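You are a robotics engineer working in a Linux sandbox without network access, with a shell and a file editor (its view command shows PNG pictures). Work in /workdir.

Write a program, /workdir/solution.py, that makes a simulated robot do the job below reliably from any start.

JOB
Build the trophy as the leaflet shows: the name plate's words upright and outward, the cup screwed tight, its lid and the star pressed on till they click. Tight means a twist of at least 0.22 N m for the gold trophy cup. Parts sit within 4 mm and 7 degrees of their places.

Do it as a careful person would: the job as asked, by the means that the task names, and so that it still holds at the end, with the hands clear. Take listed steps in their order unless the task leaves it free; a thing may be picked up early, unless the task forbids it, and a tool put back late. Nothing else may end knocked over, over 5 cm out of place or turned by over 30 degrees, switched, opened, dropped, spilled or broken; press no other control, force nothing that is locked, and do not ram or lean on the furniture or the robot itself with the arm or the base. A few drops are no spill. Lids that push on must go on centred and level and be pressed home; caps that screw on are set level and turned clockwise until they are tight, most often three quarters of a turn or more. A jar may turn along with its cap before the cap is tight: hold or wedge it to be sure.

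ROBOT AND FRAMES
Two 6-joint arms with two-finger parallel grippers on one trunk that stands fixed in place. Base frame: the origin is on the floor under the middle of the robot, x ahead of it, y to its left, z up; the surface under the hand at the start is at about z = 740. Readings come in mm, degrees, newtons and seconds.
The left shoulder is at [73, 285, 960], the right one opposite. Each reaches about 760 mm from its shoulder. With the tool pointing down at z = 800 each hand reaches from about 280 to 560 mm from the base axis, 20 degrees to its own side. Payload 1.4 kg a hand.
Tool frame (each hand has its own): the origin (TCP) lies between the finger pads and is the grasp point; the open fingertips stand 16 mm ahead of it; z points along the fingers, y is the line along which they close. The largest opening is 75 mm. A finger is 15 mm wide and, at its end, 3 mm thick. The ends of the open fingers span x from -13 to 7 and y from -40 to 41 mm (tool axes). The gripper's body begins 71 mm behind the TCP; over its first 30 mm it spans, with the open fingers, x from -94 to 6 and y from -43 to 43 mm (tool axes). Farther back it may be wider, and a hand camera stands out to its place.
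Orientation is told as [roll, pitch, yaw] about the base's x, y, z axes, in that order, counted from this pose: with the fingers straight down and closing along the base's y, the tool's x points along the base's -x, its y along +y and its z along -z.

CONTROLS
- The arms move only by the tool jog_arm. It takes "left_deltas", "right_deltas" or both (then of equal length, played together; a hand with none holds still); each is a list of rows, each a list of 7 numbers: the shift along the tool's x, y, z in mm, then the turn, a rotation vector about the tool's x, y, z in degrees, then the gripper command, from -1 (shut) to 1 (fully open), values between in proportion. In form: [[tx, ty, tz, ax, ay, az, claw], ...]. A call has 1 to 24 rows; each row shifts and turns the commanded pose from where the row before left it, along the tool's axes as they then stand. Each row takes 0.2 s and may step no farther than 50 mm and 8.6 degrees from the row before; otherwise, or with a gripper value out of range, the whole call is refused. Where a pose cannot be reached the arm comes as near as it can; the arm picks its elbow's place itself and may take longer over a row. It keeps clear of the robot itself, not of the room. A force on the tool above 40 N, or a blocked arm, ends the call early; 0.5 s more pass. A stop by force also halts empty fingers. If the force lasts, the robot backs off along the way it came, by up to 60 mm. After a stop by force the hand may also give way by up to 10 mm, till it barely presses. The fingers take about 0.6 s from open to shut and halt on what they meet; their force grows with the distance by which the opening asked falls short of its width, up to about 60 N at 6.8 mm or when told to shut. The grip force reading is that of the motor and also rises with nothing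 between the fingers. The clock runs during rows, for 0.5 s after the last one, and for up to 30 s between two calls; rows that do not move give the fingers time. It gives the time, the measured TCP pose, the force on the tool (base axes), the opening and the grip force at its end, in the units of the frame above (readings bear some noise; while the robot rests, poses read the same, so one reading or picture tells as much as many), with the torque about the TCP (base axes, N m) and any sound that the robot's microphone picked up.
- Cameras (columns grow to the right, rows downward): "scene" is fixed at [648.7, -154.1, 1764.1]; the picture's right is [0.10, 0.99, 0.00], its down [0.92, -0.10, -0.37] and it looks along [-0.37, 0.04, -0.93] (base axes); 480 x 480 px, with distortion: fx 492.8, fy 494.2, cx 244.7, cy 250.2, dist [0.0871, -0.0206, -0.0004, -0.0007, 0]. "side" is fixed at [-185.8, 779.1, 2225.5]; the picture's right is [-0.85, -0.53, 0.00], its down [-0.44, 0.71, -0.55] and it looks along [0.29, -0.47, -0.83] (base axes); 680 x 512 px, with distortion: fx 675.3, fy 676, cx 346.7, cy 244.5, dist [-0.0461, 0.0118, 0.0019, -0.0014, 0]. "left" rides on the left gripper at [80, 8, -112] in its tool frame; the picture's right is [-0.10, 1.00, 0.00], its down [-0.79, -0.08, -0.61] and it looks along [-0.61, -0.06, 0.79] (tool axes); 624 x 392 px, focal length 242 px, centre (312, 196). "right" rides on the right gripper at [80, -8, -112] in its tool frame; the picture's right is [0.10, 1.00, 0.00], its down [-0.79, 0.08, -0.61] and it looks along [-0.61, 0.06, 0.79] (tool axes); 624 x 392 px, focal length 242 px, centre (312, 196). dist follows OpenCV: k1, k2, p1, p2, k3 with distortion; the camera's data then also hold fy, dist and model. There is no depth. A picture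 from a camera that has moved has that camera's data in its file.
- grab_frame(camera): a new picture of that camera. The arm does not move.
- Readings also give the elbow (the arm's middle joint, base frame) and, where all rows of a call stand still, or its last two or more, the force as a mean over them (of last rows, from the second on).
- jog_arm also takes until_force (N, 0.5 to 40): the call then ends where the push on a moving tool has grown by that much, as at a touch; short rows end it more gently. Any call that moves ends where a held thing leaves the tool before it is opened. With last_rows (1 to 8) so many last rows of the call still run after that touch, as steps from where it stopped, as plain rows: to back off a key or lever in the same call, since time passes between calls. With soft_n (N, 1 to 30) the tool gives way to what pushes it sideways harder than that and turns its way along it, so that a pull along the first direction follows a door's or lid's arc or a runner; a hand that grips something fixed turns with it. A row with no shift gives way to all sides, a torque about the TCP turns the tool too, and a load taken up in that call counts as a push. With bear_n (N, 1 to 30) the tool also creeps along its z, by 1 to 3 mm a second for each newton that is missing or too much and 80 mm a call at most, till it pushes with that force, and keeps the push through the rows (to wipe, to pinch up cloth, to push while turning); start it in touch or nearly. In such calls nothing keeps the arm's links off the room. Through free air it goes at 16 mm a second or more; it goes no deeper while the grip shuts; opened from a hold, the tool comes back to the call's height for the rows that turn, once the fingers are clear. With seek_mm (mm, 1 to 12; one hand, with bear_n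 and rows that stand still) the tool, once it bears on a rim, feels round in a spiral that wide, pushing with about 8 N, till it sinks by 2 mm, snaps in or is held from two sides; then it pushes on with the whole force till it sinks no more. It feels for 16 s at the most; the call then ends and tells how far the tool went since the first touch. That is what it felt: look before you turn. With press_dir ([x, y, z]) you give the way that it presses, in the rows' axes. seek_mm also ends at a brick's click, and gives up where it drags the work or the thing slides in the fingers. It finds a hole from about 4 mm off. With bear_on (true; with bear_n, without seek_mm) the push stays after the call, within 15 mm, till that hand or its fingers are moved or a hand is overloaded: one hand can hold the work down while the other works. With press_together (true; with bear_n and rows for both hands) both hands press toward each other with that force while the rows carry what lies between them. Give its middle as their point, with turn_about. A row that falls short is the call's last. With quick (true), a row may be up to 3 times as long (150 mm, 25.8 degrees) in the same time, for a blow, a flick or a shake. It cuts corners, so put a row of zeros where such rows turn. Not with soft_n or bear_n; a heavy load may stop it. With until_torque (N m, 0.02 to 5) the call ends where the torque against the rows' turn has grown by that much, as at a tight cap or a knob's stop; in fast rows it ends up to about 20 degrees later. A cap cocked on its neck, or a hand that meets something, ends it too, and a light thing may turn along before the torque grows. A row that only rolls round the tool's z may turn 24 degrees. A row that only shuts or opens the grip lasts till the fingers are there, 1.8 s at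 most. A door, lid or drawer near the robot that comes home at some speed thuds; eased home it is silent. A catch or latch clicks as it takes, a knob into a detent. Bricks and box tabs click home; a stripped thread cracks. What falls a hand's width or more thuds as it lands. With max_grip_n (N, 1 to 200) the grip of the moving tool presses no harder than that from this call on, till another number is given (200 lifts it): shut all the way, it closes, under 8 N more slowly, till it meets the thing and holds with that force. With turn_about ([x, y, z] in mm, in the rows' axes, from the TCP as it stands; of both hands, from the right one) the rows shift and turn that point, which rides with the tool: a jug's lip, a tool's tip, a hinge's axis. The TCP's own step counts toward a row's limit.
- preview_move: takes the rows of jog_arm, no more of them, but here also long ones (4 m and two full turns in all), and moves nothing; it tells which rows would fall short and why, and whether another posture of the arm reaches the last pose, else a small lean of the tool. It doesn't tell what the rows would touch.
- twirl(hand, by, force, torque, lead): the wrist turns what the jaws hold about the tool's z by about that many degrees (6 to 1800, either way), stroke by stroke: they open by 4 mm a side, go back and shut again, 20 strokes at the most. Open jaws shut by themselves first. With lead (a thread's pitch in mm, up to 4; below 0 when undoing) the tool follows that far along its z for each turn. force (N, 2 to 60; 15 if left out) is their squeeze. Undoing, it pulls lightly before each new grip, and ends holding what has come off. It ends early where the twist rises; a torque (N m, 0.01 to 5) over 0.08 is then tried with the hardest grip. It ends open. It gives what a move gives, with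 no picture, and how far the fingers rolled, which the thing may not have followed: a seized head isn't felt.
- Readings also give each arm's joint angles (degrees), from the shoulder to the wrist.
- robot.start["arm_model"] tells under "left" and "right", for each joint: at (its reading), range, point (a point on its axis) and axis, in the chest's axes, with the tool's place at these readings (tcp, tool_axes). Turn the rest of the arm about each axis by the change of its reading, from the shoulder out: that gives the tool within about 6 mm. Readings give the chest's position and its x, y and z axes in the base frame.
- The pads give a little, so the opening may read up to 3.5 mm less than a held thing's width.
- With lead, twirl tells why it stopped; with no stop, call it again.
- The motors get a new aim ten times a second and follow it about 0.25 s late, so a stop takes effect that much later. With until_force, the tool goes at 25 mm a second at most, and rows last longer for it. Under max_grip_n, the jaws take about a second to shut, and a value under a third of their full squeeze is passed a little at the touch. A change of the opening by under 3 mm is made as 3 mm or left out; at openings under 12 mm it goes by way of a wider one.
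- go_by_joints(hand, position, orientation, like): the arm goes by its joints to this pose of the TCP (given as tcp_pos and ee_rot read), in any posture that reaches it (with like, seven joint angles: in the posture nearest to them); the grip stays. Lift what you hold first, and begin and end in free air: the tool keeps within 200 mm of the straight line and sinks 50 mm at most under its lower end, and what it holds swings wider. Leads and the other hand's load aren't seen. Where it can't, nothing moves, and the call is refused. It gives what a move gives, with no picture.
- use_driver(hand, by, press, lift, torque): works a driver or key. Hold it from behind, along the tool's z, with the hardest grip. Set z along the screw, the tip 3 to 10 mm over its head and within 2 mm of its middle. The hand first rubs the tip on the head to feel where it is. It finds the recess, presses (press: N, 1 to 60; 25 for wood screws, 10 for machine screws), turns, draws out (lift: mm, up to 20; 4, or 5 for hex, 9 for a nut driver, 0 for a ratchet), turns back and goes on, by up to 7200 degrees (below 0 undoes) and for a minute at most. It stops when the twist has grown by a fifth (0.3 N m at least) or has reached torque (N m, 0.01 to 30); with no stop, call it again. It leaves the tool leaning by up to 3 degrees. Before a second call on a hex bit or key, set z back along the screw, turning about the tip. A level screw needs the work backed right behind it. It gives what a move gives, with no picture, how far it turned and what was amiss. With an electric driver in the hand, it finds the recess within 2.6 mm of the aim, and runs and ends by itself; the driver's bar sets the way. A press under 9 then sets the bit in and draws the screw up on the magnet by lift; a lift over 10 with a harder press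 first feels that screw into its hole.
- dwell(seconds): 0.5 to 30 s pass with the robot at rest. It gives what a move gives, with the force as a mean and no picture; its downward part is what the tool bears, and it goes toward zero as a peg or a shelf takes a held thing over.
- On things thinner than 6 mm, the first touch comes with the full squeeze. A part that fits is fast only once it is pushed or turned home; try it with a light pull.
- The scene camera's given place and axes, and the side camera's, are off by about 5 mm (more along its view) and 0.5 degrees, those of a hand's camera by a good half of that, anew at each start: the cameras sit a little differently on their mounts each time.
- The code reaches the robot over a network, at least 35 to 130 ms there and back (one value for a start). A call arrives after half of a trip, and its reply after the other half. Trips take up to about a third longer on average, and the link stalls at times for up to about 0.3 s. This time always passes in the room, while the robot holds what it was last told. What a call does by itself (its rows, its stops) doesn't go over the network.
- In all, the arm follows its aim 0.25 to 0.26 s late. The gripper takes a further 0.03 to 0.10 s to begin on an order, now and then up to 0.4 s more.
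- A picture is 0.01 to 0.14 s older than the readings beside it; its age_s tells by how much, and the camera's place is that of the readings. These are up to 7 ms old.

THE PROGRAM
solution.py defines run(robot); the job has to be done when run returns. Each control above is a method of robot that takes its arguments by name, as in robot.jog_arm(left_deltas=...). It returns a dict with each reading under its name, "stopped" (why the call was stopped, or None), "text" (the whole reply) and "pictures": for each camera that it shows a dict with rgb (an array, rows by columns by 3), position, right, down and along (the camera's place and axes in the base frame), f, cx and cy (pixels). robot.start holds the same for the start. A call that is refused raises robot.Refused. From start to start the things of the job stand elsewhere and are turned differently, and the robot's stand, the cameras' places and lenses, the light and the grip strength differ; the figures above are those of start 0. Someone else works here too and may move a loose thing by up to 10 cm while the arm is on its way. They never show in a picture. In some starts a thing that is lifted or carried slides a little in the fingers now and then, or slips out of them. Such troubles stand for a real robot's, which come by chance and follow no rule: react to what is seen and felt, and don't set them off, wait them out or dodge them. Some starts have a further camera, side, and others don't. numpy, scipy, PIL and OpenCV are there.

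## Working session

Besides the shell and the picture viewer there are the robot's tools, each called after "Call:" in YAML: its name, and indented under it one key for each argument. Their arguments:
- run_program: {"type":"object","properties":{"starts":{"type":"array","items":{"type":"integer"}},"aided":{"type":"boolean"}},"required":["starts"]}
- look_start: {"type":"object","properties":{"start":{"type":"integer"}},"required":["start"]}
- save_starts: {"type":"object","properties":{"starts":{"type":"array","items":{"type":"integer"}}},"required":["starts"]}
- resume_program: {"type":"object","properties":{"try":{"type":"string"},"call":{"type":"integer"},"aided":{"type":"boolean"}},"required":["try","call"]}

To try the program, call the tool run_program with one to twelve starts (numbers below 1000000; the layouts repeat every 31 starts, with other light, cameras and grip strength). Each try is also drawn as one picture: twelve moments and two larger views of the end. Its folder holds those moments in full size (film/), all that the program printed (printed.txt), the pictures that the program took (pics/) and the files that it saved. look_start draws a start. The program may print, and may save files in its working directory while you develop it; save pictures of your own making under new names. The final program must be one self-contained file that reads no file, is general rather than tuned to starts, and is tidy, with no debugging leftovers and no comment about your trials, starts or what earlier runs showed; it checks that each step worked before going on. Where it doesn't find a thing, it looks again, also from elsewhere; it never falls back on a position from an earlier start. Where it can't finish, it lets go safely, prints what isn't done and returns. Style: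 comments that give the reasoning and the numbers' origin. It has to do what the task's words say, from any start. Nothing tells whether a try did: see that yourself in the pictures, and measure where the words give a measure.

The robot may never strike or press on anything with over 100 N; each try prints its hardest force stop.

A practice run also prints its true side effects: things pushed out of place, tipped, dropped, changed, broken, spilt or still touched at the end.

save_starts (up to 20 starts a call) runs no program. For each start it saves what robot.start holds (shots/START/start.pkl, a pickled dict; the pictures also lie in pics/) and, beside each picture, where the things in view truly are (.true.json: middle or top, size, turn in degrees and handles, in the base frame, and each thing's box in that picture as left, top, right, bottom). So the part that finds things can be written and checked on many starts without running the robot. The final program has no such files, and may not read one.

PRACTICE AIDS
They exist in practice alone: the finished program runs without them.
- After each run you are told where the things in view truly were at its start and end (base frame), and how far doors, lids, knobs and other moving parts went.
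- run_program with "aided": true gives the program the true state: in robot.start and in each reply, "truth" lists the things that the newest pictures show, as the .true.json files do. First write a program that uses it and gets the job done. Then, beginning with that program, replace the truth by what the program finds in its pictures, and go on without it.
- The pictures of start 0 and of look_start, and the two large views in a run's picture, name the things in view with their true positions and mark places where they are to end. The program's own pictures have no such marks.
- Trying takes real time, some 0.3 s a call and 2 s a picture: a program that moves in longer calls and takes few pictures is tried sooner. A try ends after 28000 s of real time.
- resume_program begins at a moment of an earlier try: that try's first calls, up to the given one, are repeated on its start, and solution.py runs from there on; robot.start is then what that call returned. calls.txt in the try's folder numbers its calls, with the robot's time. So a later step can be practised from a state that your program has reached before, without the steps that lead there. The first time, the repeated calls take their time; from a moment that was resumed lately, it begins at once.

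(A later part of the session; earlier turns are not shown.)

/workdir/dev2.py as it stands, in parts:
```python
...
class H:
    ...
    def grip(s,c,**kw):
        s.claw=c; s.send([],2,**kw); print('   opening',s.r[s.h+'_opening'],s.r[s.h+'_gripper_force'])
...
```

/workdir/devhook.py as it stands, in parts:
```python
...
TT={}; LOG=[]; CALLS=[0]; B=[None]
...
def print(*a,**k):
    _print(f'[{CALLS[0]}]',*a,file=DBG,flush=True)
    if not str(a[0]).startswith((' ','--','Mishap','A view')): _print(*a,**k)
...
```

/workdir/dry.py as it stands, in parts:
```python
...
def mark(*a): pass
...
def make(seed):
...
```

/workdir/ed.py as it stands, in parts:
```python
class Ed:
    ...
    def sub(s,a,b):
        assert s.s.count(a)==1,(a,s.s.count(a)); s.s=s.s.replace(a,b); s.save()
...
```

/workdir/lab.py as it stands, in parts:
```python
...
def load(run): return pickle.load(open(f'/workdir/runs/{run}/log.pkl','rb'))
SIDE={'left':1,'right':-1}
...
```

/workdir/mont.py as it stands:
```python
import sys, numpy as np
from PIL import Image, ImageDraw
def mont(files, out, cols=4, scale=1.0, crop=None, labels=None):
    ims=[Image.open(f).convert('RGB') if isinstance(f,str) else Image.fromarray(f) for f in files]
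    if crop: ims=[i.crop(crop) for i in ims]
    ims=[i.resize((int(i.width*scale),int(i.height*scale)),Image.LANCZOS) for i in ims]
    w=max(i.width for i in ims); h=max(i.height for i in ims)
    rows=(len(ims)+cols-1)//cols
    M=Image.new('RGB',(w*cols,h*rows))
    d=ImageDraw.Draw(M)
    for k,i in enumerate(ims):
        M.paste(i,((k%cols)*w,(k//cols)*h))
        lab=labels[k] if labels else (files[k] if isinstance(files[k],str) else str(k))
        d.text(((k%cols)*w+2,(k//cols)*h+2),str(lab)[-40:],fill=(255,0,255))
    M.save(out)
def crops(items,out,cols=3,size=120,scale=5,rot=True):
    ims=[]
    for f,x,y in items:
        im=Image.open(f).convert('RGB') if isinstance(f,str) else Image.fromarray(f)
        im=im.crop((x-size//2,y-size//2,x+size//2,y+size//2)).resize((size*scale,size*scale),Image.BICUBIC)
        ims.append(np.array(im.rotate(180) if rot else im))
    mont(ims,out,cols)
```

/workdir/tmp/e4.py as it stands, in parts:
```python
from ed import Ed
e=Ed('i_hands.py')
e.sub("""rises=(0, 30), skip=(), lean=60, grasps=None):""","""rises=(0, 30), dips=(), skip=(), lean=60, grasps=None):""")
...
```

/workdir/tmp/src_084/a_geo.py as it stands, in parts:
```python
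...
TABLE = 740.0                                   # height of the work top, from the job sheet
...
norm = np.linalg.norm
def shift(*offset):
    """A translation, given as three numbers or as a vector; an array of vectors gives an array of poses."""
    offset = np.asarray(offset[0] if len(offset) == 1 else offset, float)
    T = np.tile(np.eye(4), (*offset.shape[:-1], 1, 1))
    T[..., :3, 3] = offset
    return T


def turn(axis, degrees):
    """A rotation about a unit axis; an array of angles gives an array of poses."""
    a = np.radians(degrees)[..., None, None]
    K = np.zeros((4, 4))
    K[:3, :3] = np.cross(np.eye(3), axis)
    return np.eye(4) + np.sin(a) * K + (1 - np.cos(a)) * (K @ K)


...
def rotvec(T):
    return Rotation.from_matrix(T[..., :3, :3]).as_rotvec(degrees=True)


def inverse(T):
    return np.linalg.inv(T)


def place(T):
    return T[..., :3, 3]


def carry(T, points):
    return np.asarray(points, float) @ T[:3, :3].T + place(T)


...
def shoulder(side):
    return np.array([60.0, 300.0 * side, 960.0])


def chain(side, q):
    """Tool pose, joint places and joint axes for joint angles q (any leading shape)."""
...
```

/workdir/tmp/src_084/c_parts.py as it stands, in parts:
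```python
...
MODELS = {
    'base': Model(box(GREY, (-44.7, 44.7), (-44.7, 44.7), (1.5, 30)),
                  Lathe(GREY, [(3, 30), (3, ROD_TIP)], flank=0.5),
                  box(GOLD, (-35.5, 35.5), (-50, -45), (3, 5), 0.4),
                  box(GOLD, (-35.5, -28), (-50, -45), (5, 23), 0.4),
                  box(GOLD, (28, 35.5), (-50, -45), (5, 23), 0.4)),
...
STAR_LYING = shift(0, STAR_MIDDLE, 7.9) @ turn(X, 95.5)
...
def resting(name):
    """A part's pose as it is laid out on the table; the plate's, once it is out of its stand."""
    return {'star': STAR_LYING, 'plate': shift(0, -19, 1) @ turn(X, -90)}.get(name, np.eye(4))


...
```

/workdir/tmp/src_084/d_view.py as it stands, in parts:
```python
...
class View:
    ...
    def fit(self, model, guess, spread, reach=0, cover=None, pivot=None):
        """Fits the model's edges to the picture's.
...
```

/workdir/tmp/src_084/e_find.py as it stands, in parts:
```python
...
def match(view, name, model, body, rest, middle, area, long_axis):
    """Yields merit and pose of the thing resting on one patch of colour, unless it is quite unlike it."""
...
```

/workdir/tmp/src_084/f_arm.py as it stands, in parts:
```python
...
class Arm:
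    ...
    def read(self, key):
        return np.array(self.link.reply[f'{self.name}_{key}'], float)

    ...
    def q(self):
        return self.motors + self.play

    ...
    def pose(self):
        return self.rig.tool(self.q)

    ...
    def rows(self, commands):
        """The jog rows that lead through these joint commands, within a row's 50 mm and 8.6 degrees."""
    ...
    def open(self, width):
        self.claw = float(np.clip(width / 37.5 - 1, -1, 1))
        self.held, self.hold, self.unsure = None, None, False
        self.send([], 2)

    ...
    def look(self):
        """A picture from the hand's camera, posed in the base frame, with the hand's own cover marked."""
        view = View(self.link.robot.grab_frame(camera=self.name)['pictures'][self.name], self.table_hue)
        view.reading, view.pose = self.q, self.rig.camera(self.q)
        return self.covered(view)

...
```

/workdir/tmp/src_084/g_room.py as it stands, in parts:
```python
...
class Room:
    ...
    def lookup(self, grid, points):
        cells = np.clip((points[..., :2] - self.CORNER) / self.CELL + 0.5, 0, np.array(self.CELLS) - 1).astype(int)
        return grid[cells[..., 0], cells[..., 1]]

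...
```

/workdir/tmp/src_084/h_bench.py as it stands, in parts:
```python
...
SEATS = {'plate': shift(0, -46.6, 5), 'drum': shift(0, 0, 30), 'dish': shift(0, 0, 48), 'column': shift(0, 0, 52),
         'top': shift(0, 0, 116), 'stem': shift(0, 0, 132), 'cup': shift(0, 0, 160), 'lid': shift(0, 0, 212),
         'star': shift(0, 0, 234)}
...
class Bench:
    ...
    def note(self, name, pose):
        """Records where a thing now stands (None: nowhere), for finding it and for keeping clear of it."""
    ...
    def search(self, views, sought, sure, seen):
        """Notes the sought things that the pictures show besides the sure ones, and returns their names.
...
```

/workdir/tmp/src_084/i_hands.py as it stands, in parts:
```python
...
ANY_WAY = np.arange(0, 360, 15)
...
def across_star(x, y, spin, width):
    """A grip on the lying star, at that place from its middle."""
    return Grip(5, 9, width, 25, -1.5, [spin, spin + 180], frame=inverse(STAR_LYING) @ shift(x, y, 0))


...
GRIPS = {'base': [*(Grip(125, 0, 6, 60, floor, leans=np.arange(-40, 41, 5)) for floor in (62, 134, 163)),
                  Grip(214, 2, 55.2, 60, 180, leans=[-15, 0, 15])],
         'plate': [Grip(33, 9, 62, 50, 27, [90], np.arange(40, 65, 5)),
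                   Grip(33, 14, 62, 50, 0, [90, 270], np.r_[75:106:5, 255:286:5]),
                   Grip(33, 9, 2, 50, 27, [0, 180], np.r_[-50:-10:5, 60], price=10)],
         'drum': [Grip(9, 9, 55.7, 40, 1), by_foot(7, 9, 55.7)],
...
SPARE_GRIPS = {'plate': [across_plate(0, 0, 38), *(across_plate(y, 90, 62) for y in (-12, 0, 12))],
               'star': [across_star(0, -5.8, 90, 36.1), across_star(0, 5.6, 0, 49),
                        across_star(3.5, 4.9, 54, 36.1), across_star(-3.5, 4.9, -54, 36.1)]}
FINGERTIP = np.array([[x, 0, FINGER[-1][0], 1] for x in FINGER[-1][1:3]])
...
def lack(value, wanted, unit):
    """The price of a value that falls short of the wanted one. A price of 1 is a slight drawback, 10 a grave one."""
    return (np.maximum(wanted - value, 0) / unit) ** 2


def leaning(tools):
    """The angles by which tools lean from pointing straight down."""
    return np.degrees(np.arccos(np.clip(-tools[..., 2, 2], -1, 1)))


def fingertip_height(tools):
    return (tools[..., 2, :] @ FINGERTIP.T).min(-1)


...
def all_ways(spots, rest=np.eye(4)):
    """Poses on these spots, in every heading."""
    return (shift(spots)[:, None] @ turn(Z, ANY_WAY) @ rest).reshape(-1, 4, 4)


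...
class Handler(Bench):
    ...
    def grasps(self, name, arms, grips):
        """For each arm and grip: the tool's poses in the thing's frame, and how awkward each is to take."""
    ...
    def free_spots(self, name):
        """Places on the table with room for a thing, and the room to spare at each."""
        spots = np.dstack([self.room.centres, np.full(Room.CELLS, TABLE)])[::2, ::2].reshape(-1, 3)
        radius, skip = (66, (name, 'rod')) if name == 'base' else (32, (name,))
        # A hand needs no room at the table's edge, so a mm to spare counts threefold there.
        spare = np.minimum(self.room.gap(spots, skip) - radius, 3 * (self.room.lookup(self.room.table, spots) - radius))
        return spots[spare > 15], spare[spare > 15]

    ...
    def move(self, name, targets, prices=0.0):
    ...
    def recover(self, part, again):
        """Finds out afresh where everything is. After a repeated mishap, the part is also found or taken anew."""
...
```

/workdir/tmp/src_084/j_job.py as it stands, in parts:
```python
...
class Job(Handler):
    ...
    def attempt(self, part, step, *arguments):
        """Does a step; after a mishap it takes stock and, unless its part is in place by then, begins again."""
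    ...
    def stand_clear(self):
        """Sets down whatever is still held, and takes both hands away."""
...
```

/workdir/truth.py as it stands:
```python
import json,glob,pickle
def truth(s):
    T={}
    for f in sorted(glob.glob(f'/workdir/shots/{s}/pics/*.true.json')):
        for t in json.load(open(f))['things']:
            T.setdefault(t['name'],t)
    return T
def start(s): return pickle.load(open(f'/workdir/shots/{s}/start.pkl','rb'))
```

```bash
cd /workdir && cat > t_.py <<'E'
from dry import *
import re
b=make(21)
for n in list(b.poses):
    if n not in ('base','stand','star'): b.note(n,None)
b.built=dict((n,SEATS[n]) for n in SEATS if n!='star'); b.note('base',shift(329,-258,TABLE)@turn(Z,101))
print('stand',place(b.poses['stand']),'star0',carry(b.poses['star'],MODELS['star'].middle))
print('boards along x at y=11',[(x,int(b.room.lookup(b.room.boards,np.array([x,11.]))),int(b.room.lookup(b.room.walls,np.array([x,11.])))) for x in range(640,780,10)])
def opts(x,y,yaw):
    b.note('star',shift(x,y,TABLE)@turn(Z,yaw)@STAR_LYING)
    return min([t.min() for *_,t in b.grasps('star',b.arms,GRIPS['star']+SPARE_GRIPS['star']) if len(t)],default=np.inf)
for x in (640,660,680,690,700,720):
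    print(x,[round(float(opts(x,11,yaw)),1) for yaw in (-35,0,30,60,90,145)])
B=b.room.boards.copy(); b.room.boards=B*0+99; print('no leaflet')
for x in (660,680,690,700,720):
    print(x,[round(float(opts(x,11,yaw)),1) for yaw in (-35,0,30,60,90,145)])
b.room.boards=B; b.note('stand',None); print('no stand')
for x in (660,680,690,700,720):
    print(x,[round(float(opts(x,11,yaw)),1) for yaw in (-35,0,30,60,90,145)])
b.room.boards=B*0+99;b.room.walls=B*0+99; print('none')
for x in (660,680,690,700,720,740):
    print(x,[round(float(opts(x,11,yaw)),1) for yaw in (-35,0,30,60,90,145)])
E
python t_.py
python - <<'E'
import re,glob,collections
C=collections.Counter(); N=collections.Counter(); rows=[]
for f in sorted(glob.glob('/workdir/runs/0[678]*/dbg.txt')):
    r=int(f.split('/')[3][:3])
    if r<66: continue
    L=open(f).read().split('\n')
    for i,l in enumerate(L):
        m=re.match(r'\[(\d+)\]\s+shut (\w+) ([\d.]+) (.*)',l)
        if m:
            N[m[2]]+=1; nxt=' '.join(L[i+1:i+5])
            bad='did not close' in nxt; early=re.search(r'call (\d+) .*left the tool',nxt)
            early=early and int(early[1])<=int(m[1])+1
            if bad or early: rows.append((m[2],f.split('/')[3],m[1],'notclosed' if bad else 'early',m[3],re.sub(r'\s+',' ',m[4]))); C[m[2]]+=1
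print({k:(C[k],N[k]) for k in N})
for r in sorted(rows): 
    if r[0] in('star',): print(*r)
E
```

```text
stand [618.24  66.6  740.  ] star0 [634.19 -94.99 745.55]
boards along x at y=11 [(640, 60, 300), (650, 50, 290), (660, 40, 280), (670, 30, 270), (680, 20, 260), (690, 10, 250), (700, -10, 240), (710, -20, 230), (720, -30, 220), (730, -40, 210), (740, -50, 200), (750, -60, 190), (760, -70, 180), (770, -80, 170)]
640 [3.1, 4.1, 2.9, 1.2, 2.5, 1.2]
660 [0.5, 0.7, 0.2, 0.1, 1.1, 0.2]
680 [inf, 1.4, inf, 0.0, 1.2, inf]
690 [inf, inf, inf, inf, 1.1, inf]
700 [inf, inf, inf, inf, inf, inf]
720 [inf, inf, inf, inf, inf, inf]
no leaflet
660 [0.3, 0.7, 0.2, 0.0, 1.1, 0.2]
680 [1.3, 1.4, 0.1, 0.0, 0.6, 0.5]
690 [inf, inf, 0.4, 0.1, 1.1, 2.4]
700 [inf, inf, 1.4, 0.5, inf, inf]
720 [inf, inf, inf, inf, inf, inf]
no stand
660 [0.5, 0.6, 0.0, 0.0, 0.1, 0.1]
680 [inf, 1.4, inf, 0.0, 1.2, inf]
690 [inf, inf, inf, inf, 1.1, inf]
700 [inf, inf, inf, inf, inf, inf]
720 [inf, inf, inf, inf, inf, inf]
none
660 [0.1, 0.6, 0.0, 0.0, 0.1, 0.1]
680 [0.5, 1.4, 0.1, 0.0, 0.6, 0.5]
690 [1.1, inf, 0.4, 0.1, 0.5, 0.5]
700 [inf, inf, 0.7, 0.5, 3.1, inf]
720 [inf, inf, inf, inf, inf, inf]
740 [inf, inf, inf, inf, inf, inf]
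{'base': (0, 117), 'plate': (0, 153), 'drum': (0, 92), 'dish': (1, 108), 'column': (0, 114), 'top': (1, 105), 'stem': (2, 107), 'cup': (2, 114), 'lid': (2, 75), 'star': (3, 136)}
star 070_start4 750 early 21.2 [0.22 0.21 5.38] [-0.39 -0.35 0.03]
star 076_start1 708 notclosed 0.0 [-0.11 0.11 7.13] [-0.17 0.06 0.2 ]
star 079_start2034 735 early 21.3 [1.02 0.24 6.63] [ 0.14 -0.37 -0.23]
```

```bash
cd /workdir && cat > t_.py <<'E'
from lab import *
import re,collections
rows=[]
for f in sorted(glob.glob('/workdir/runs/0[678]*/dbg.txt')):
    run=f.split('/')[3]
    if int(run[:3])<66: continue
    L=open(f).read().split('\n'); D=None
    for i,l in enumerate(L):
        m=re.match(r'\[(\d+)\]\s+shut star ([\d.]+) \[(.*?)\]',l)
        if m:
            if D is None:
                try: D=load(run)
                except Exception: break
                D['log']=None
            c=int(m[1]); mv=[x for x in D['moves'] if x['call']<=c][-1]
            e=np.array(m[3].split(),float); nxt=' '.join(L[i+1:i+5])
            h=re.search(r'hold star ([\d.]+) \[(.*?)\] \[(.*?)\]',nxt); side=SIDE[mv['arm']]; T=chain(side,mv['q'])[0]
            rows.append((place(T)[2]>790,round(mv['q'][2]),run,c,float(m[2]),e.round(1),round(float(leaning(T))),mv['F'].round(0),(h[1],np.array(h[2].split(),float).round(1),np.array(h[3].split(),float).round(0)) if h else nxt[20:90]))
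for r in sorted((r for r in rows if not r[0]),key=lambda r:r[1]): print(*r[1:])
E
python t_.py | sed 's/array//g; s/  */ /g' | cut -c1-150
```

```text
32 080_start3113 655 48.1 [0.2 0.1 3.1] 32 [ 1. -0. -1.] ('0.69', ([-2.2, -0.1, 1.4]), ([ 3., -1., -1.]))
36 076_start6 840 21.3 [2.6 2.7 8.2] 9 [-3. -3. 0.] ('0.75', ([-0.4, 0. , -0.6]), ([ 1., -1., -1.]))
39 071_start387 662 48.4 [ 3.1 -1.6 10.2] 2 [-6. 1. 1.] ('0.78', ([-0.6, 0. , -1.3]), ([-2., -0., -0.]))
40 080_start3106 707 21.3 [-1.3 0.4 2.4] 9 [ 2. 2. -1.] ('0.78', ([-0. , 0.8, -0.1]), ([ 1., -2., 3.]))
42 070_start14 870 21.2 [2.4 2.6 6.4] 10 [-1. -0. -0.] ('0.79', ([ 1.7, -0.7, -1.3]), ([-2., 1., 3.]))
42 071_start370 658 35.6 [ 1.7 -0.4 2.6] 21 [-2. -1. -0.] ('0.7', ([-0.2, -0.7, 0.4]), ([0., 3., 2.]))
44 080_start3108 644 47.9 [-1.4 1.1 5.5] 8 [6. 1. 1.] ('0.81', ([-1.6, 0.1, -1.5]), ([-2., -1., -0.]))
44 081_start4107 776 48.4 [-0.7 -0. 2.6] 1 [ 1. -0. -1.] ('0.8', ([0. , 0.1, 0. ]), ([-1., -0., -0.]))
45 071_start117 636 21.6 [ 0.8 -2.1 6.3] 15 [-2. 3. 0.] ('0.69', ([ 0.6, -0.7, -0.7]), ([-2., -2., -1.]))
46 071_start85 664 35.0 [2.6 1.1 4.6] 21 [ 3. -0. 0.] ('0.68', ([-0.9, -0.4, 0.5]), ([-2., 2., 2.]))
47 071_start53 705 35.0 [ 1.7 -1. 4.3] 28 [-4. 2. 0.] ('0.74', ([ 0.7, -2. , 0.3]), ([4., 2., 2.]))
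47 076_start22 722 35.3 [ 1.5 -0.9 4.6] 27 [-2. -1. -0.] ('0.69', ([-0.6, -0.7, 0.9]), ([ 4., 2., -0.]))
48 070_start2 558 21.1 [ 1.6 -2.4 4. ] 39 [-2. 4. 1.] ('0.77', ([-0.2, -0.6, 0.3]), ([-1., -1., -2.]))
48 083_start5013 607 35.1 [-0.2 -0. 2.8] 28 [-2. 2. 1.] ('0.69', ([-0.4, -1. , 0.4]), ([3., 2., 0.]))
50 071_start182 672 35.1 [2.2 1.4 2.5] 39 [-0. 1. 0.] ('0.66', ([-1.6, -0.6, 0.7]), ([2., 2., 0.]))
50 071_start292 635 48.0 [2.1 0.1 3. ] 37 [-5. 0. -0.] ('0.6', ([-0.2, -0.1, 1.3]), ([ 1., -0., -1.]))
51 070_start21 608 35.4 [1.1 0.1 3. ] 34 [ 1. 1. -0.] ('0.7', ([-0.6, 0. , 2. ]), ([ 1., 2., -1.]))
51 083_start5004 930 48.1 [ 1.2 -0.3 1.6] 37 [-3. -1. 0.] ('0.61', ([-0.2, -0.2, 1.8]), ([ 2., -0., -1.]))
53 080_start3110 841 21.3 [-1.6 0.2 1.5] 12 [ 1. -0. 0.] ('0.77', ([ 0.3, 0.3, -0.4]), ([-0., -1., 1.]))
54 076_start10 934 21.3 [-2.3 -0.6 1.4] 12 [4. 0. 1.] ('0.79', ([-0.1, 0.4, -0.2]), ([ 1., -1., 1.]))
56 080_start3103 632 21.1 [-0.2 -0.3 6.4] 2 [-2. 0. -0.] ('0.63', ([ 0.5, -0.5, 0.4]), ([0., 1., 1.]))
57 070_start3 736 21.3 [-0.2 0.2 5. ] 2 [-0. 0. -0.] ('0.65', ([-0.8, -0.1, -0.3]), ([-0., 1., -0.]))
57 080_start3109 737 21.6 [-1.4 -0.4 5.2] 1 [-1. -0. 1.] ('0.65', ([-1.4, -0.5, 1.4]), ([-0., 0., 1.]))
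58 076_start4 724 21.2 [-2.4 0.8 3.1] 11 [ 2. -0. -0.] ('0.72', ([-0.4, -0.3, -0.5]), ([-0., -1., -0.]))
59 070_start4 620 21.2 [ 2. -1.8 2.7] 12 [-2. 1. -0.] ('0.69', ([-0.2, -0.2, -0.2]), ([-0., -1., -1.]))
59 076_start4 682 21.2 [ 0.9 -0.5 2.9] 12 [0. 0. 1.] ('0.72', ([-0.3, -0.4, -0.1]), ([-0., -1., -1.]))
60 070_start20 608 21.6 [-2.3 2.6 4.5] 7 [ 0. -1. 0.] ('0.76', ([ 0.5, -0.6, -1. ]), ([-1., 1., 2.]))
60 071_start224 603 21.1 [ 0.2 -0.6 4.8] 3 [-1. 0. 0.] ('0.75', ([ 0.6, -0.3, -1. ]), ([-1., 1., 0.]))
60 080_start3104 596 21.4 [-0.9 -0. 3. ] 11 [ 2. -0. -0.] ('0.74', ([-1. , -0.4, -0.5]), ([-1., -1., -1.]))
61 076_start7 605 21.1 [ 0.4 -0.9 5.7] 3 [-2. 1. 1.] ('0.73', ([ 0.9, -0.5, -1. ]), ([-0., 1., 1.]))
68 071_start85 685 21.1 [-0.5 -0.4 3.3] 5 [ 1. -0. 1.] ('0.68', ([0.1, 0.2, 0.6]), ([-0., 1., 0.]))
70 070_start3 795 21.3 [-1.1 -0.2 1.7] 1 [0. 0. 1.] ('0.81', ([ 0.1, 0. , -0.2]), ([-0., -1., -0.]))
73 076_start22 793 21.2 [-0. -0.2 7. ] 2 [ 0. 1. -0.] ('0.73', ([-1.6, -0.5, -0.4]), ([1., 1., 1.]))
74 076_start22 743 21.2 [-0.9 -1. 4.9] 2 [-1. -0. 1.] ('0.74', ([-0.2, -0.8, -0.1]), ([-2., 2., 2.]))
75 071_start387 686 21.7 [-0.6 0.8 5.9] 0 [-1. 1. 1.] ('0.63', ([-0.2, -0. , 0.6]), ([-0., 1., -1.]))
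76 070_start4 750 21.2 [0.2 0.2 5.4] 2 [-0. 0. -0.] stopped in row 5 (left hand): the held thing left the tool; the comman
76 070_start4 792 21.2 [-0.8 1. 5.3] 2 [-2. 0. -0.] ('0.66', ([-0.9, 0.1, 0.7]), ([ 1., -1., -1.]))
76 071_start336 680 35.7 [1.2 1.6 6.9] 4 [-1. -1. -0.] ('0.71', ([ 1.4, 0.4, -0.3]), ([-1., 0., -1.]))
76 079_start2034 711 35.5 [-0.9 0.1 3.9] 2 [-1. -1. 2.] ('0.77', ([ 0.6, -0.4, -0.2]), ([1., 2., 0.]))
76 081_start4107 799 21.8 [-1. 2.1 6.2] 0 [ 2. -1. 1.] ('0.74', ([-0.1, 0. , 0.1]), ([ 3., 2., -0.]))
77 070_start16 727 21.7 [0.2 1. 6.2] 1 [-2. -1. 0.] ('0.65', ([-0.5, 0.8, -0.6]), ([-1., -0., -1.]))
77 083_start5017 742 35.6 [0.8 0.8 4.5] 5 [ 1. 1. -0.] ('0.8', ([-0.3, 0.4, -0.9]), ([ 1., 3., -0.]))
78 070_start19 637 35.4 [-2.7 -0.1 3.9] 2 [ 3. -0. 1.] ('0.78', ([ 1.4, -0.1, -0.4]), ([ 1., 1., -0.]))
80 071_start53 727 21.3 [-0.5 -1.1 5.9] 3 [-0. -0. 0.] ('0.69', ([-0.3, -0.5, -0.6]), ([-0., 1., 1.]))
80 080_start3108 668 21.2 [ 1.8 -0.3 4.8] 6 [-2. 1. 0.] ('0.73', ([-0.7, -0.1, -0.4]), ([-1., 2., -1.]))
80 083_start5013 629 21.3 [-2.3 0.3 5.6] 2 [ 1. -0. -0.] ('0.71', ([-0.8, -0.4, -0.6]), ([-0., 1., 1.]))
82 076_start1 656 21.4 [0.1 0.1 2.6] 10 [-0. 0. -0.] ('0.72', ([-0.6, -0.1, 0.3]), ([ 2., -1., -0.]))
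82 079_start2016 639 21.3 [ 0.6 -0.2 2.3] 10 [-1. 2. 0.] ('0.75', ([ 0.3, -0.1, 0.2]), ([-1., -1., -0.]))
83 083_start5017 765 21.3 [ 1. -0.3 6. ] 2 [-0. 0. 0.] ('0.7', ([ 0.3, -0.4, -0.5]), ([0., 1., 1.]))
85 070_start19 661 21.2 [ 0.3 -0.8 5.7] 0 [-1. -0. 0.] ('0.74', ([ 0.9, 0. , -1.1]), ([2., 2., 1.]))
86 070_start4 729 48.1 [-2. -0.4 3.2] 4 [ 0. 0. -0.] ('0.77', ([-0. , 0.1, -0.1]), ([-2., -1., -0.]))
86 071_start336 702 21.3 [-0.1 0.6 5.6] 2 [ 0. -0. 0.] ('0.75', ([ 1.6, -0.3, -1.5]), ([-2., 1., -0.]))
86 079_start2034 735 21.3 [1. 0.2 6.6] 0 [-1. -0. 1.] stopped in row 5 (right hand): the held thing left the tool; the comma
88 079_start2034 777 21.3 [ 0.1 -0.1 6.2] 0 [0. 0. 0.] ('0.72', ([-0.4, 0.2, -0.8]), ([-3., 1., 0.]))
89 070_start17 574 21.3 [-1.5 0.8 5.5] 2 [ 1. -1. -1.] ('0.65', ([-0.4, -0.7, 0.6]), ([-2., 1., 1.]))
89 080_start3117 584 21.1 [-1.6 1.7 4.8] 2 [-1. 0. 0.] ('0.65', ([-0.5, -0.5, 1.2]), ([-0., 0., 1.]))
89 083_start5008 722 21.3 [-1.2 0.4 4.8] 2 [ 0. 0. -0.] ('0.71', ([ 0.8, -0.5, -0.2]), ([-2., 2., 1.]))
93 071_start182 695 21.4 [-0.4 -0.1 3.4] 1 [ 0. 0. -0.] ('0.75', ([-0.1, -0.1, 0.4]), ([-0., 1., -1.]))
96 071_start292 656 21.3 [-0.4 -1.8 5. ] 1 [0. 1. 2.] ('0.68', ([ 0.7, -0.1, -0.8]), ([-3., -0., -1.]))
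98 070_start18 744 21.1 [-0.7 -0. 4. ] 5 [-0. 0. 0.] ('0.65', ([-0.8, -0.4, 0.9]), ([-0., 1., 1.]))
98 070_start3 819 21.1 [0.3 1.2 5.2] 2 [ 0. 0. -1.] ('0.68', ([ 0.3, -0.4, -1. ]), ([-1., 0., 0.]))
99 076_start5 711 21.4 [ 0.4 -0.4 2.9] 2 [-2. 0. 0.] ('0.77', ([-0. , -0.6, 0.9]), ([-3., 1., 1.]))
99 083_start5004 953 21.1 [2. 0.4 5.4] 1 [-0. 1. -1.] ('0.68', ([ 1.2, -0.8, -0.8]), ([-2., 0., 2.]))
100 080_start3111 652 21.2 [-0.1 -0.4 4.1] 10 [-0. 1. 1.] ('0.67', ([ 0.2, -0.7, 0. ]), ([-3., -1., -1.]))
100 080_start3113 677 21.3 [ 1.1 -0.7 3.2] 1 [-0. 1. 0.] ('0.76', ([-0.1, -0.4, 0.6]), ([-4., 1., 0.]))
101 080_start3103 882 21.3 [ 2.8 -2. 5. ] 9 [-1. 1. 0.] ('0.66', ([-1. , -0.5, -0.8]), ([-0., -0., -1.]))
102 070_start16 704 48.3 [-1. 1.4 4.1] 8 [-1. 1. 0.] ('0.74', ([ 0. , 0.1, -0.6]), ([ 1., -0., 0.]))
104 076_start1 758 21.1 [ 0.9 -1.5 6. ] 28 [-1. -1. 1.] ('0.46', ([-3.4, 0.4, 8.3]), ([ 5., 7., -4.]))
105 070_start21 632 21.4 [-1.3 -0.1 4.1] 2 [2. 0. 0.] ('0.76', ([ 0.5, 0.6, -1.1]), ([ 0., 1., -3.]))
105 071_start370 681 21.4 [-0.2 -0.6 5.9] 2 [-2. 1. -1.] ('0.66', ([ 0.4, -0.5, 0.2]), ([-3., 0., 0.]))
107 080_start3111 631 35.1 [-0.3 -0.5 6.6] 7 [-1. 1. 0.] ('0.69', ([ 0.2, -0.9, 0. ]), ([-3., -1., -1.]))
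107 080_start3118 599 21.0 [1.3 0. 4.8] 5 [0. 0. 0.] ('0.68', ([ 0.4, 0.1, -0. ]), ([ 2., 1., -1.]))
108 080_start3103 859 48.2 [ 0.7 -0.9 4.5] 7 [ 2. -1. 0.] ('0.7', ([-0.1, 0.2, 0.6]), ([2., 2., 0.]))
111 076_start1 708 0.0 [-0.1 0.1 7.1] 25 [-1. -0. 2.] ngers did not close on the star as they should. [710] fit_star>bring>
114 070_start4 689 48.1 [ 0.5 -0.3 2.8] 4 [0. 0. 0.] ('0.78', ([0.3, 0. , 0. ]), ([-1., 3., 0.]))
119 076_start14 653 21.2 [-0.7 -1.4 3.2] 13 [-0. -1. 0.] ('0.75', ([ 0.1, -0.5, -0.4]), ([-1., -2., -1.]))
122 076_start1 821 21.1 [ 0.6 -0.4 5.8] 3 [-0. -1. 1.] ('0.72', ([-0.1, -0.5, 0.2]), ([-3., 2., 0.]))
123 071_start260 570 21.3 [ 0. -0.6 3.5] 9 [-1. -0. 2.] ('0.71', ([-0.4, -0.3, -0.4]), ([-1., -1., -1.]))
123 076_start12 685 21.3 [-1. -0.9 4.6] 9 [-0. -0. -1.] ('0.71', ([-0.2, -0.1, -0.7]), ([ 0., -0., -0.]))
127 071_start149 691 21.6 [-0.4 -0.2 4.1] 2 [-1. 0. 0.] ('0.75', ([ 0.8, 0.1, -0.7]), ([ 1., 1., -1.]))
153 071_start186 582 21.3 [0.1 0.2 4.3] 4 [ 1. -0. 2.] ('0.79', ([ 0.7, -0.1, -1.1]), ([ 1., 0., -0.]))
153 083_start5022 680 21.2 [0.2 0.2 6.8] 4 [-1. -1. 1.] ('0.68', ([ 0.2, -0.4, -0.9]), ([2., 0., 0.]))
154 080_start3100 558 21.6 [-1.8 -0.8 3.9] 4 [-0. 0. 4.] ('0.78', ([ 0.9, 0.5, -0.8]), ([ 0., 1., -2.]))
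```

```bash
cd /workdir && ls runs/084_start6004/pics | grep png | tail -150 | tr '\n' ' ' | cut -c1-2400; echo; awk '$1>=590 && $1<=700' runs/084_start6004/calls.txt | awk '{printf "%s:%s:%s ", $1,$2,substr($4,1,2)}'; cat mont.py | head -20
```

```text
025_left.png 028_left.png 030_left.png 035_left.png 038_left.png 042_right.png 044_right.png 047_right.png 049_right.png 052_right.png 054_right.png 057_right.png 059_right.png 062_right.png 066_right.png 069_right.png 074_left.png 085_left.png 089_left.png 090_left.png 095_left.png 108_left.png 113_right.png 123_right.png 125_right.png 133_right.png 137_left.png 146_left.png 150_left.png 156_left.png 162_right.png 172_right.png 174_right.png 179_right.png 194_right.png 210_right.png 213_right.png 223_right.png 226_right.png 231_right.png 251_right.png 254_right.png 262_right.png 266_right.png 270_right.png 272_right.png 283_right.png 286_right.png 295_right.png 298_right.png 302_right.png 318_right.png 321_right.png 330_right.png 334_right.png 339_right.png 355_right.png 358_right.png 367_right.png 370_right.png 376_right.png 388_right.png 391_right.png 396_right.png 401_right.png 406_right.png 414_right.png 417_right.png 435_right.png 452_right.png 469_right.png 486_right.png 502_right.png 516_right.png 533_right.png 550_right.png 567_right.png 569_right.png 572_right.png 574_right.png 577_right.png 589_right.png 592_right.png 594_right.png 596_right.png 600_right.png 609_right.png 613_right.png 618_right.png 631_right.png 633_right.png 635_right.png 637_right.png 640_right.png 643_right.png 652_right.png 662_right.png 664_right.png 666_right.png 668_right.png 671_right.png 673_right.png 675_right.png 681_left.png 702_right.png 704_right.png 706_right.png 708_right.png 710_right.png 712_right.png 714_right.png 718_right.png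 735_right.png 737_right.png 739_right.png 741_right.png 743_right.png 745_right.png 748_right.png 755_right.png 757_right.png 759_right.png 761_right.png 763_right.png 765_right.png 767_right.png 775_right.png 777_right.png 779_right.png 781_right.png 783_right.png 785_right.png 787_right.png 794_right.png 796_right.png 799_right.png 801_right.png 803_right.png 805_right.png 807_right.png 814_right.png 816_right.png 818_right.png 821_left.png 823_left.png 825_left.png 829_right.png 831_right.png 833_right.png 835_right.png 

590:1028.8:gr 591:1030.0:jo 592:1031.4:jo 593:1032.4:jo 594:1034.4:jo 595:1035.4:jo 596:1036.2:jo 597:1038.6:jo 598:1040.1:jo 599:1040.2:gr 600:1043.6:jo 601:1044.3:go 602:1045.1:go 603:1046.1:jo 604:1046.8:go 605:1048.2:jo 606:1049.8:jo 607:1050.8:jo 608:1055.4:jo 609:1055.5:gr 610:1059.0:jo 611:1059.1:gr 612:1063.4:jo 613:1063.5:gr 614:1068.8:jo 615:1068.8:gr 616:1078.7:jo 617:1078.7:gr 618:1087.4:jo 619:1087.4:gr 620:1096.2:jo 621:1096.3:gr 622:1107.6:jo 623:1109.1:jo 624:1110.9:jo 625:1116.3:jo 626:1117.5:jo 627:1117.6:gr 628:1118.7:jo 629:1120.2:jo 630:1121.2:jo 631:1122.4:jo 632:1124.4:jo 633:1125.6:jo 634:1126.3:jo 635:1129.5:jo 636:1130.9:jo 637:1132.5:jo 638:1133.2:go 639:1134.4:jo 640:1135.8:jo 641:1138.6:jo 642:1139.8:jo 643:1140.5:go 644:1141.5:jo 645:1146.9:jo 646:1149.3:jo 647:1149.4:gr 648:1152.9:jo 649:1153.0:gr 650:1157.3:jo 651:1157.3:gr 652:1162.6:jo 653:1162.7:gr 654:1172.7:jo 655:1172.7:gr 656:1181.5:jo 657:1181.5:gr 658:1190.1:jo 659:1190.2:gr 660:1198.8:jo 661:1203.0:jo 662:1203.1:gr 663:1204.4:jo 664:1205.7:jo 665:1206.7:jo 666:1208.7:jo 667:1209.7:jo 668:1210.5:jo 669:1213.5:jo 670:1214.3:go 671:1215.0:go 672:1216.0:jo 673:1216.8:go 674:1217.9:jo 675:1219.3:jo 676:1222.3:jo 677:1223.7:jo 678:1228.1:jo 679:1228.2:gr 680:1231.7:jo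 681:1231.8:gr 682:1236.0:jo 683:1236.1:gr 684:1241.7:jo 685:1241.7:gr 686:1251.4:jo 687:1251.5:gr 688:1259.7:jo 689:1259.8:gr 690:1268.0:jo 691:1268.0:gr 692:1274.2:go 693:1275.1:jo 694:1275.9:go 695:1277.5:jo 696:1278.5:jo 697:1283.9:jo 698:1284.0:gr 699:1287.4:jo 700:1287.4:gr import sys, numpy as np
from PIL import Image, ImageDraw
def mont(files, out, cols=4, scale=1.0, crop=None, labels=None):
    ims=[Image.open(f).convert('RGB') if isinstance(f,str) else Image.fromarray(f) for f in files]
    if crop: ims=[i.crop(crop) for i in ims]
    ims=[i.resize((int(i.width*scale),int(i.height*scale)),Image.LANCZOS) for i in ims]
    w=max(i.width for i in ims); h=max(i.height for i in ims)
    rows=(len(ims)+cols-1)//cols
    M=Image.new('RGB',(w*cols,h*rows))
    d=ImageDraw.Draw(M)
    for k,i in enumerate(ims):
        M.paste(i,((k%cols)*w,(k//cols)*h))
        lab=labels[k] if labels else (files[k] if isinstance(files[k],str) else str(k))
        d.text(((k%cols)*w+2,(k//cols)*h+2),str(lab)[-40:],fill=(255,0,255))
    M.save(out)
def crops(items,out,cols=3,size=120,scale=5,rot=True):
    ims=[]
    for f,x,y in items:
        im=Image.open(f).convert('RGB') if isinstance(f,str) else Image.fromarray(f)
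        im=im.crop((x-size//2,y-size//2,x+size//2,y+size//2)).resize((size*scale,size*scale),Image.BICUBIC)
```

```bash
cd /workdir && python - <<'E'
from mont import mont
p='runs/084_start6004/pics/'
f=['633_right','643_right','652_right','681_left','718_right','748_right']
mont([p+x+'.png' for x in f],'tmp/m.png',cols=2,labels=f)
E
```

```text
(no output)
```

View /workdir/tmp/m.png

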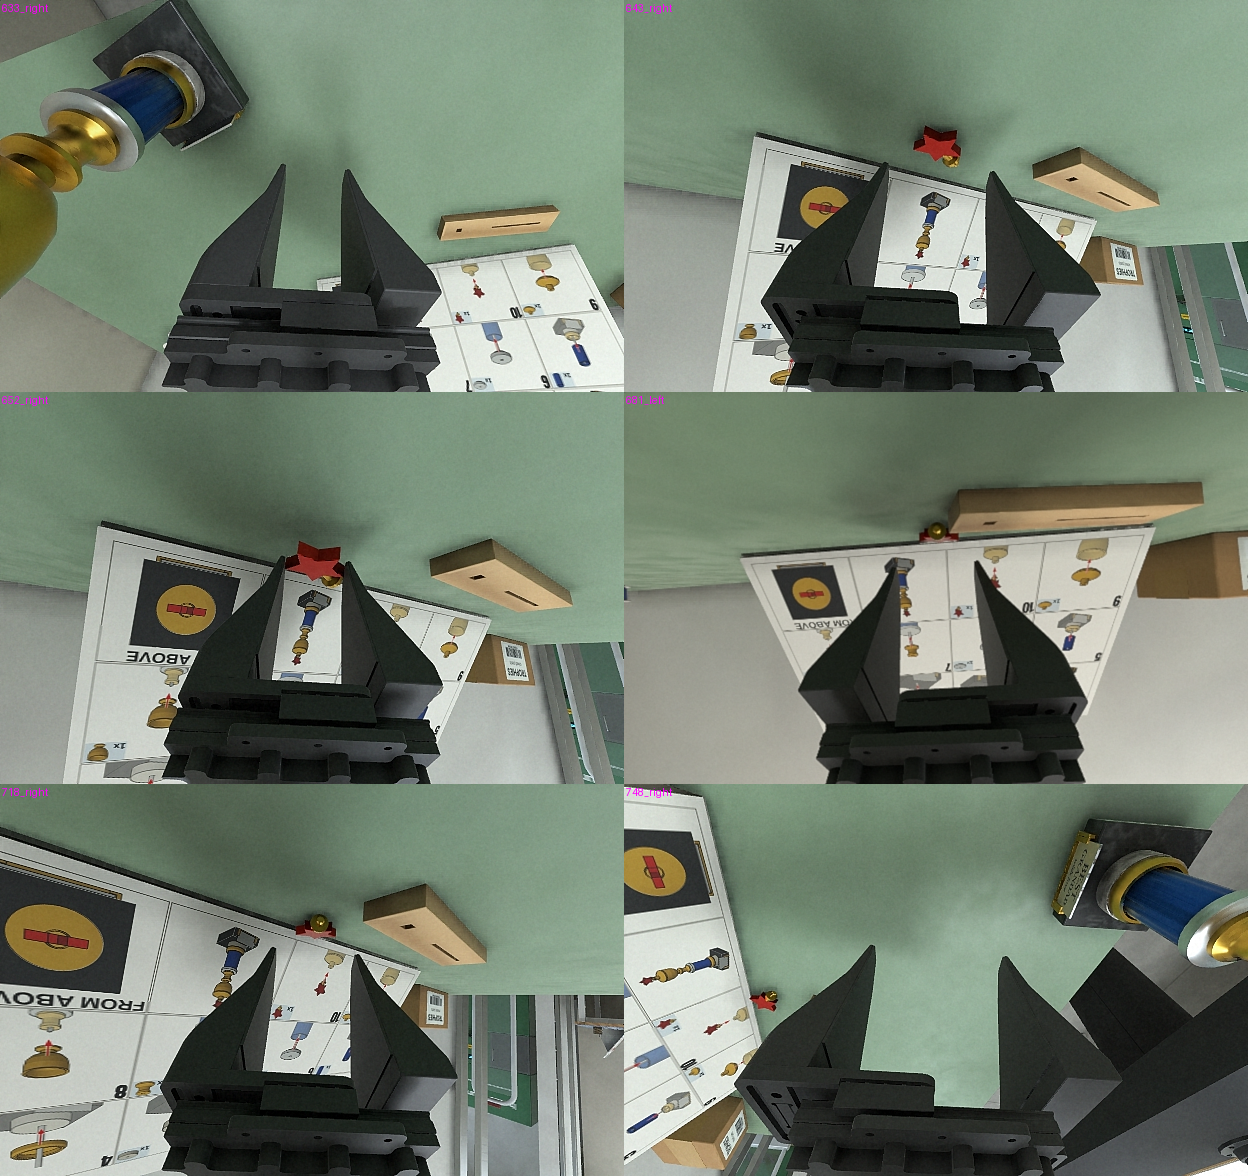

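```bash
cd /workdir && awk '$1>=625' runs/084_start6006/calls.txt | awk '{printf "%s:%s ", $1,substr($4,1,2)}' | cut -c1-900; echo; ls runs/084_start6006/pics | grep png | tail -34 | tr '\n' ' '
```

```text
625:jo 626:jo 627:jo 628:gr 629:jo 630:gr 631:jo 632:gr 633:jo 634:gr 635:jo 636:gr 637:jo 638:jo 639:jo 640:gr 641:jo 642:jo 643:jo 644:jo 645:jo 646:jo 647:jo 648:jo 649:jo 650:jo 651:go 652:jo 653:jo 654:jo 655:go 656:jo 657:jo 658:jo 659:jo 660:jo 661:jo 662:gr 663:jo 664:gr 665:jo 666:gr 667:jo 668:gr 669:jo 670:gr 671:jo 672:gr 673:jo 674:gr 675:jo 676:jo 677:jo 678:gr 679:jo 680:jo 681:jo 682:jo 683:jo 684:jo 685:jo 686:jo 687:jo 688:gr 689:jo 690:jo 691:gr 692:jo 693:jo 694:jo 695:jo 696:jo 697:gr 698:jo 699:jo 700:jo 701:gr 702:jo 703:jo 704:jo 705:jo 706:jo 707:jo 708:jo 709:jo 710:jo 711:gr 712:jo 713:jo 714:jo 715:gr 716:jo 717:jo 718:jo 719:gr 720:jo 721:jo 722:gr 723:jo 724:jo 725:jo 726:jo 727:jo 728:jo 729:jo 730:jo 731:jo 732:jo 733:gr 734:jo 735:jo 736:gr 737:jo 738:jo 739:gr 740:jo 741:jo 742:jo 743:jo 744:jo 745:jo 746:jo 747:jo 748:jo 749:jo 750:jo 751:gr 752:go 753:

626_right.png 635_right.png 638_right.png 644_right.png 650_left.png 659_left.png 662_left.png 666_left.png 680_left.png 682_left.png 685_left.png 687_left.png 689_left.png 693_right.png 716_left.png 718_left.png 720_left.png 722_left.png 724_left.png 726_left.png 728_left.png 733_right.png 743_right.png 746_right.png 752_right.png 756_right.png 766_right.png 771_right.png 775_left.png 778_left.png 789_left.png 792_left.png 795_left.png 807_left.png 
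```

```bash
cd /workdir && python - <<'E'
from mont import mont
p='runs/084_start6006/pics/'
f=['689_left','693_right','716_left','718_left','733_right','743_right']
mont([p+x+'.png' for x in f],'tmp/m.png',cols=3,labels=f,scale=.7)
E
```

```text
(no output)
```

View /workdir/tmp/m.png

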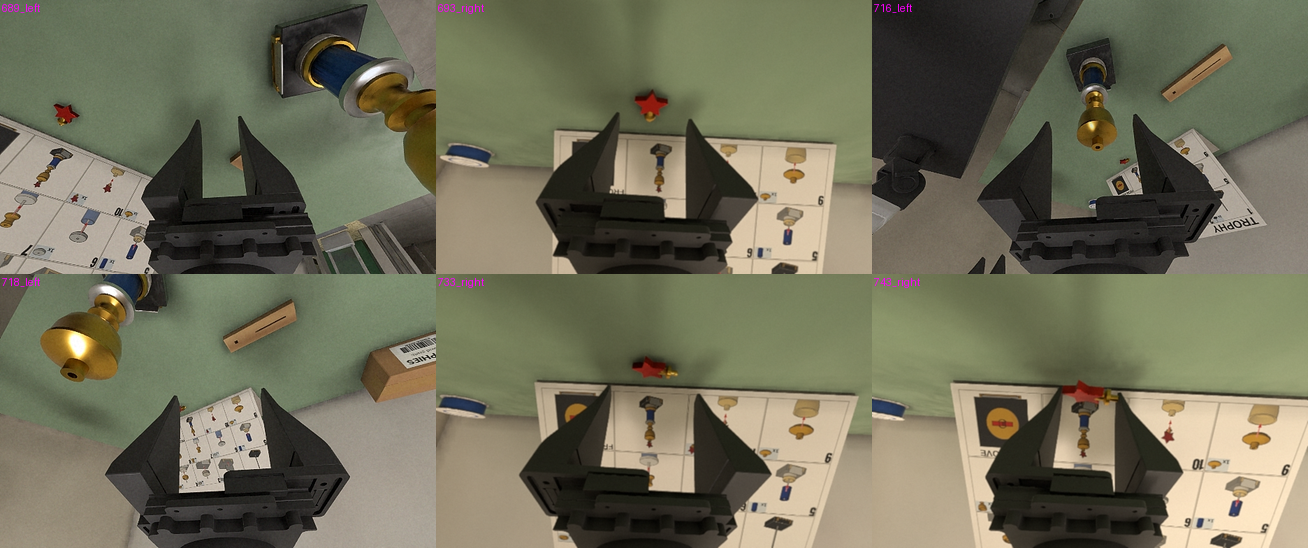

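```bash
cd /workdir && python - <<'E'
import re,glob,collections,numpy as np
E=collections.defaultdict(list)
for f in sorted(glob.glob('/workdir/runs/0[78]*/dbg.txt')):
    for m in re.finditer(r'shut (\w+) ([\d.]+) \[(.*?)\]',open(f).read()): E[m[1]].append(np.array(m[3].split(),float))
for k,v in E.items():
    v=np.array(v); print(k,len(v),'z',np.percentile(v[:,2],[5,50,95]).round(1),'xy',np.percentile(np.hypot(v[:,0],v[:,1]),[50,90,99]).round(1))
E
cat > x22.py <<'E'
def experiment(b):
    b.attempt(None,b.survey); mark('kit')
    rng=np.random.default_rng(int(abs(b.link.robot.start['left_tcp_pos'][0])*10)+SEED)
    close=b.close_on
    def close_on(arm,name,grip,pose,goal):
        view=arm.look(); fit=view.fit(MODELS[name],pose,(10,10,1.5,.15,.15,8),12)
        lifted=shift((fingertip_height(arm.pose)-TABLE)*Z)@pose; fit2=view.fit(MODELS[name],lifted,(10,10,.7,.15,.15,8),12)
        fwd=np.cross(arm.pose[:3,1],Z); fwd*=np.sign(fwd@arm.pose[:3,2]+1e-3*fwd@-arm.pose[:3,0]); want=carry(arm.pose@inverse(goal)@pose,grip.pads)
        offs=[round(float(fwd@(carry(T,grip.pads)-want)),1) for T in (pose,fit.pose,fit2.pose)]
        t0=np.array(TT['star']['centre']); grip.squeeze=float(rng.choice(SQ))
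        info=('  GRIP',(GRIPS[name]+SPARE_GRIPS[name]).index(grip),'N',grip.squeeze,'q2',round(arm.q[2]),'lean',round(float(leaning(arm.pose))),'tip',round(float(fingertip_height(arm.pose)-TABLE),1),'ahead',*offs,'sup',round(fit.support,2),'yaw',round(rotvec(fit.pose@inverse(pose))[2]))
        try: close(arm,name,grip,pose,goal)
        except Trouble:
            b.link.robot.grab_frame(camera='scene'); print(*info,'FAILED',arm.width,'moved',np.array(TT['star']['centre'])-t0); raise
        print(*info,'ok',arm.width)
    b.close_on=close_on
    for k in range(COUNT):
        try:
            spots,spare=b.free_spots('star'); r=np.min([norm((spots-shoulder(a.side))[:,:2],axis=1) for a in b.arms],0)
            prices=((r-rng.uniform(590,660))/15)**2+lack(spare,35,8)+rng.uniform(0,3,len(spots))+lack(420,abs(spots[:,1]),40)
            prices=np.repeat(prices,len(ANY_WAY))+rng.uniform(0,6,len(spots)*len(ANY_WAY))
            b.move('star',all_ways(spots,resting('star')),prices)
        except Trouble as t:
            print('Mishap',t)
            try: b.recover('star',False)
            except Trouble as t: print('lost',t); break
    b.stand_clear()
E
python - <<'E'
from ed import Ed
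e=Ed('i_hands.py')
e.sub('''                        across_star(3.5, 4.9, 54, 36.1), across_star(-3.5, 4.9, -54, 36.1)]}''','''                        across_star(3.5, 4.9, 54, 36.1), across_star(-3.5, 4.9, -54, 36.1),
                        across_star(0, 20.4, 90, 14)]}''')
E
python - <<'E'
from lab import *
print(carry(STAR_LYING,[[0,0,9.5],[0,0,30],[18.07,0,35.87],[11.2,0,14.6]]))
E
python build.py x22.py SEED=1 COUNT=16 "SQ=[7,12,25]"
```

```text
base 117 z [-5.   0.1  2.8] xy [0.8 2.2 3.3]
plate 153 z [-1.8  0.1  3.5] xy [1.  2.1 3.4]
drum 92 z [-0.6  0.4  2.7] xy [1.1 2.7 3.6]
dish 108 z [1.2 2.5 5.1] xy [1.  2.6 4.6]
column 114 z [-0.7  1.1  3.6] xy [1.  2.2 3.6]
top 105 z [-1.2  1.   3.4] xy [1.1 2.3 5.1]
stem 107 z [-2.1  0.7  4.6] xy [1.2 2.4 8.9]
cup 114 z [-1.4  0.6  2.5] xy [1.  1.9 4.5]
lid 75 z [-1.2  0.5  2.5] xy [1.  2.5 6. ]
star 136 z [-1.2  3.   6.6] xy [1.1 2.3 3.5]
[[ 0.   20.54  6.99]
 [ 0.    0.14  5.02]
 [18.07 -5.7   4.46]
 [11.2  15.47  6.5 ]]
```

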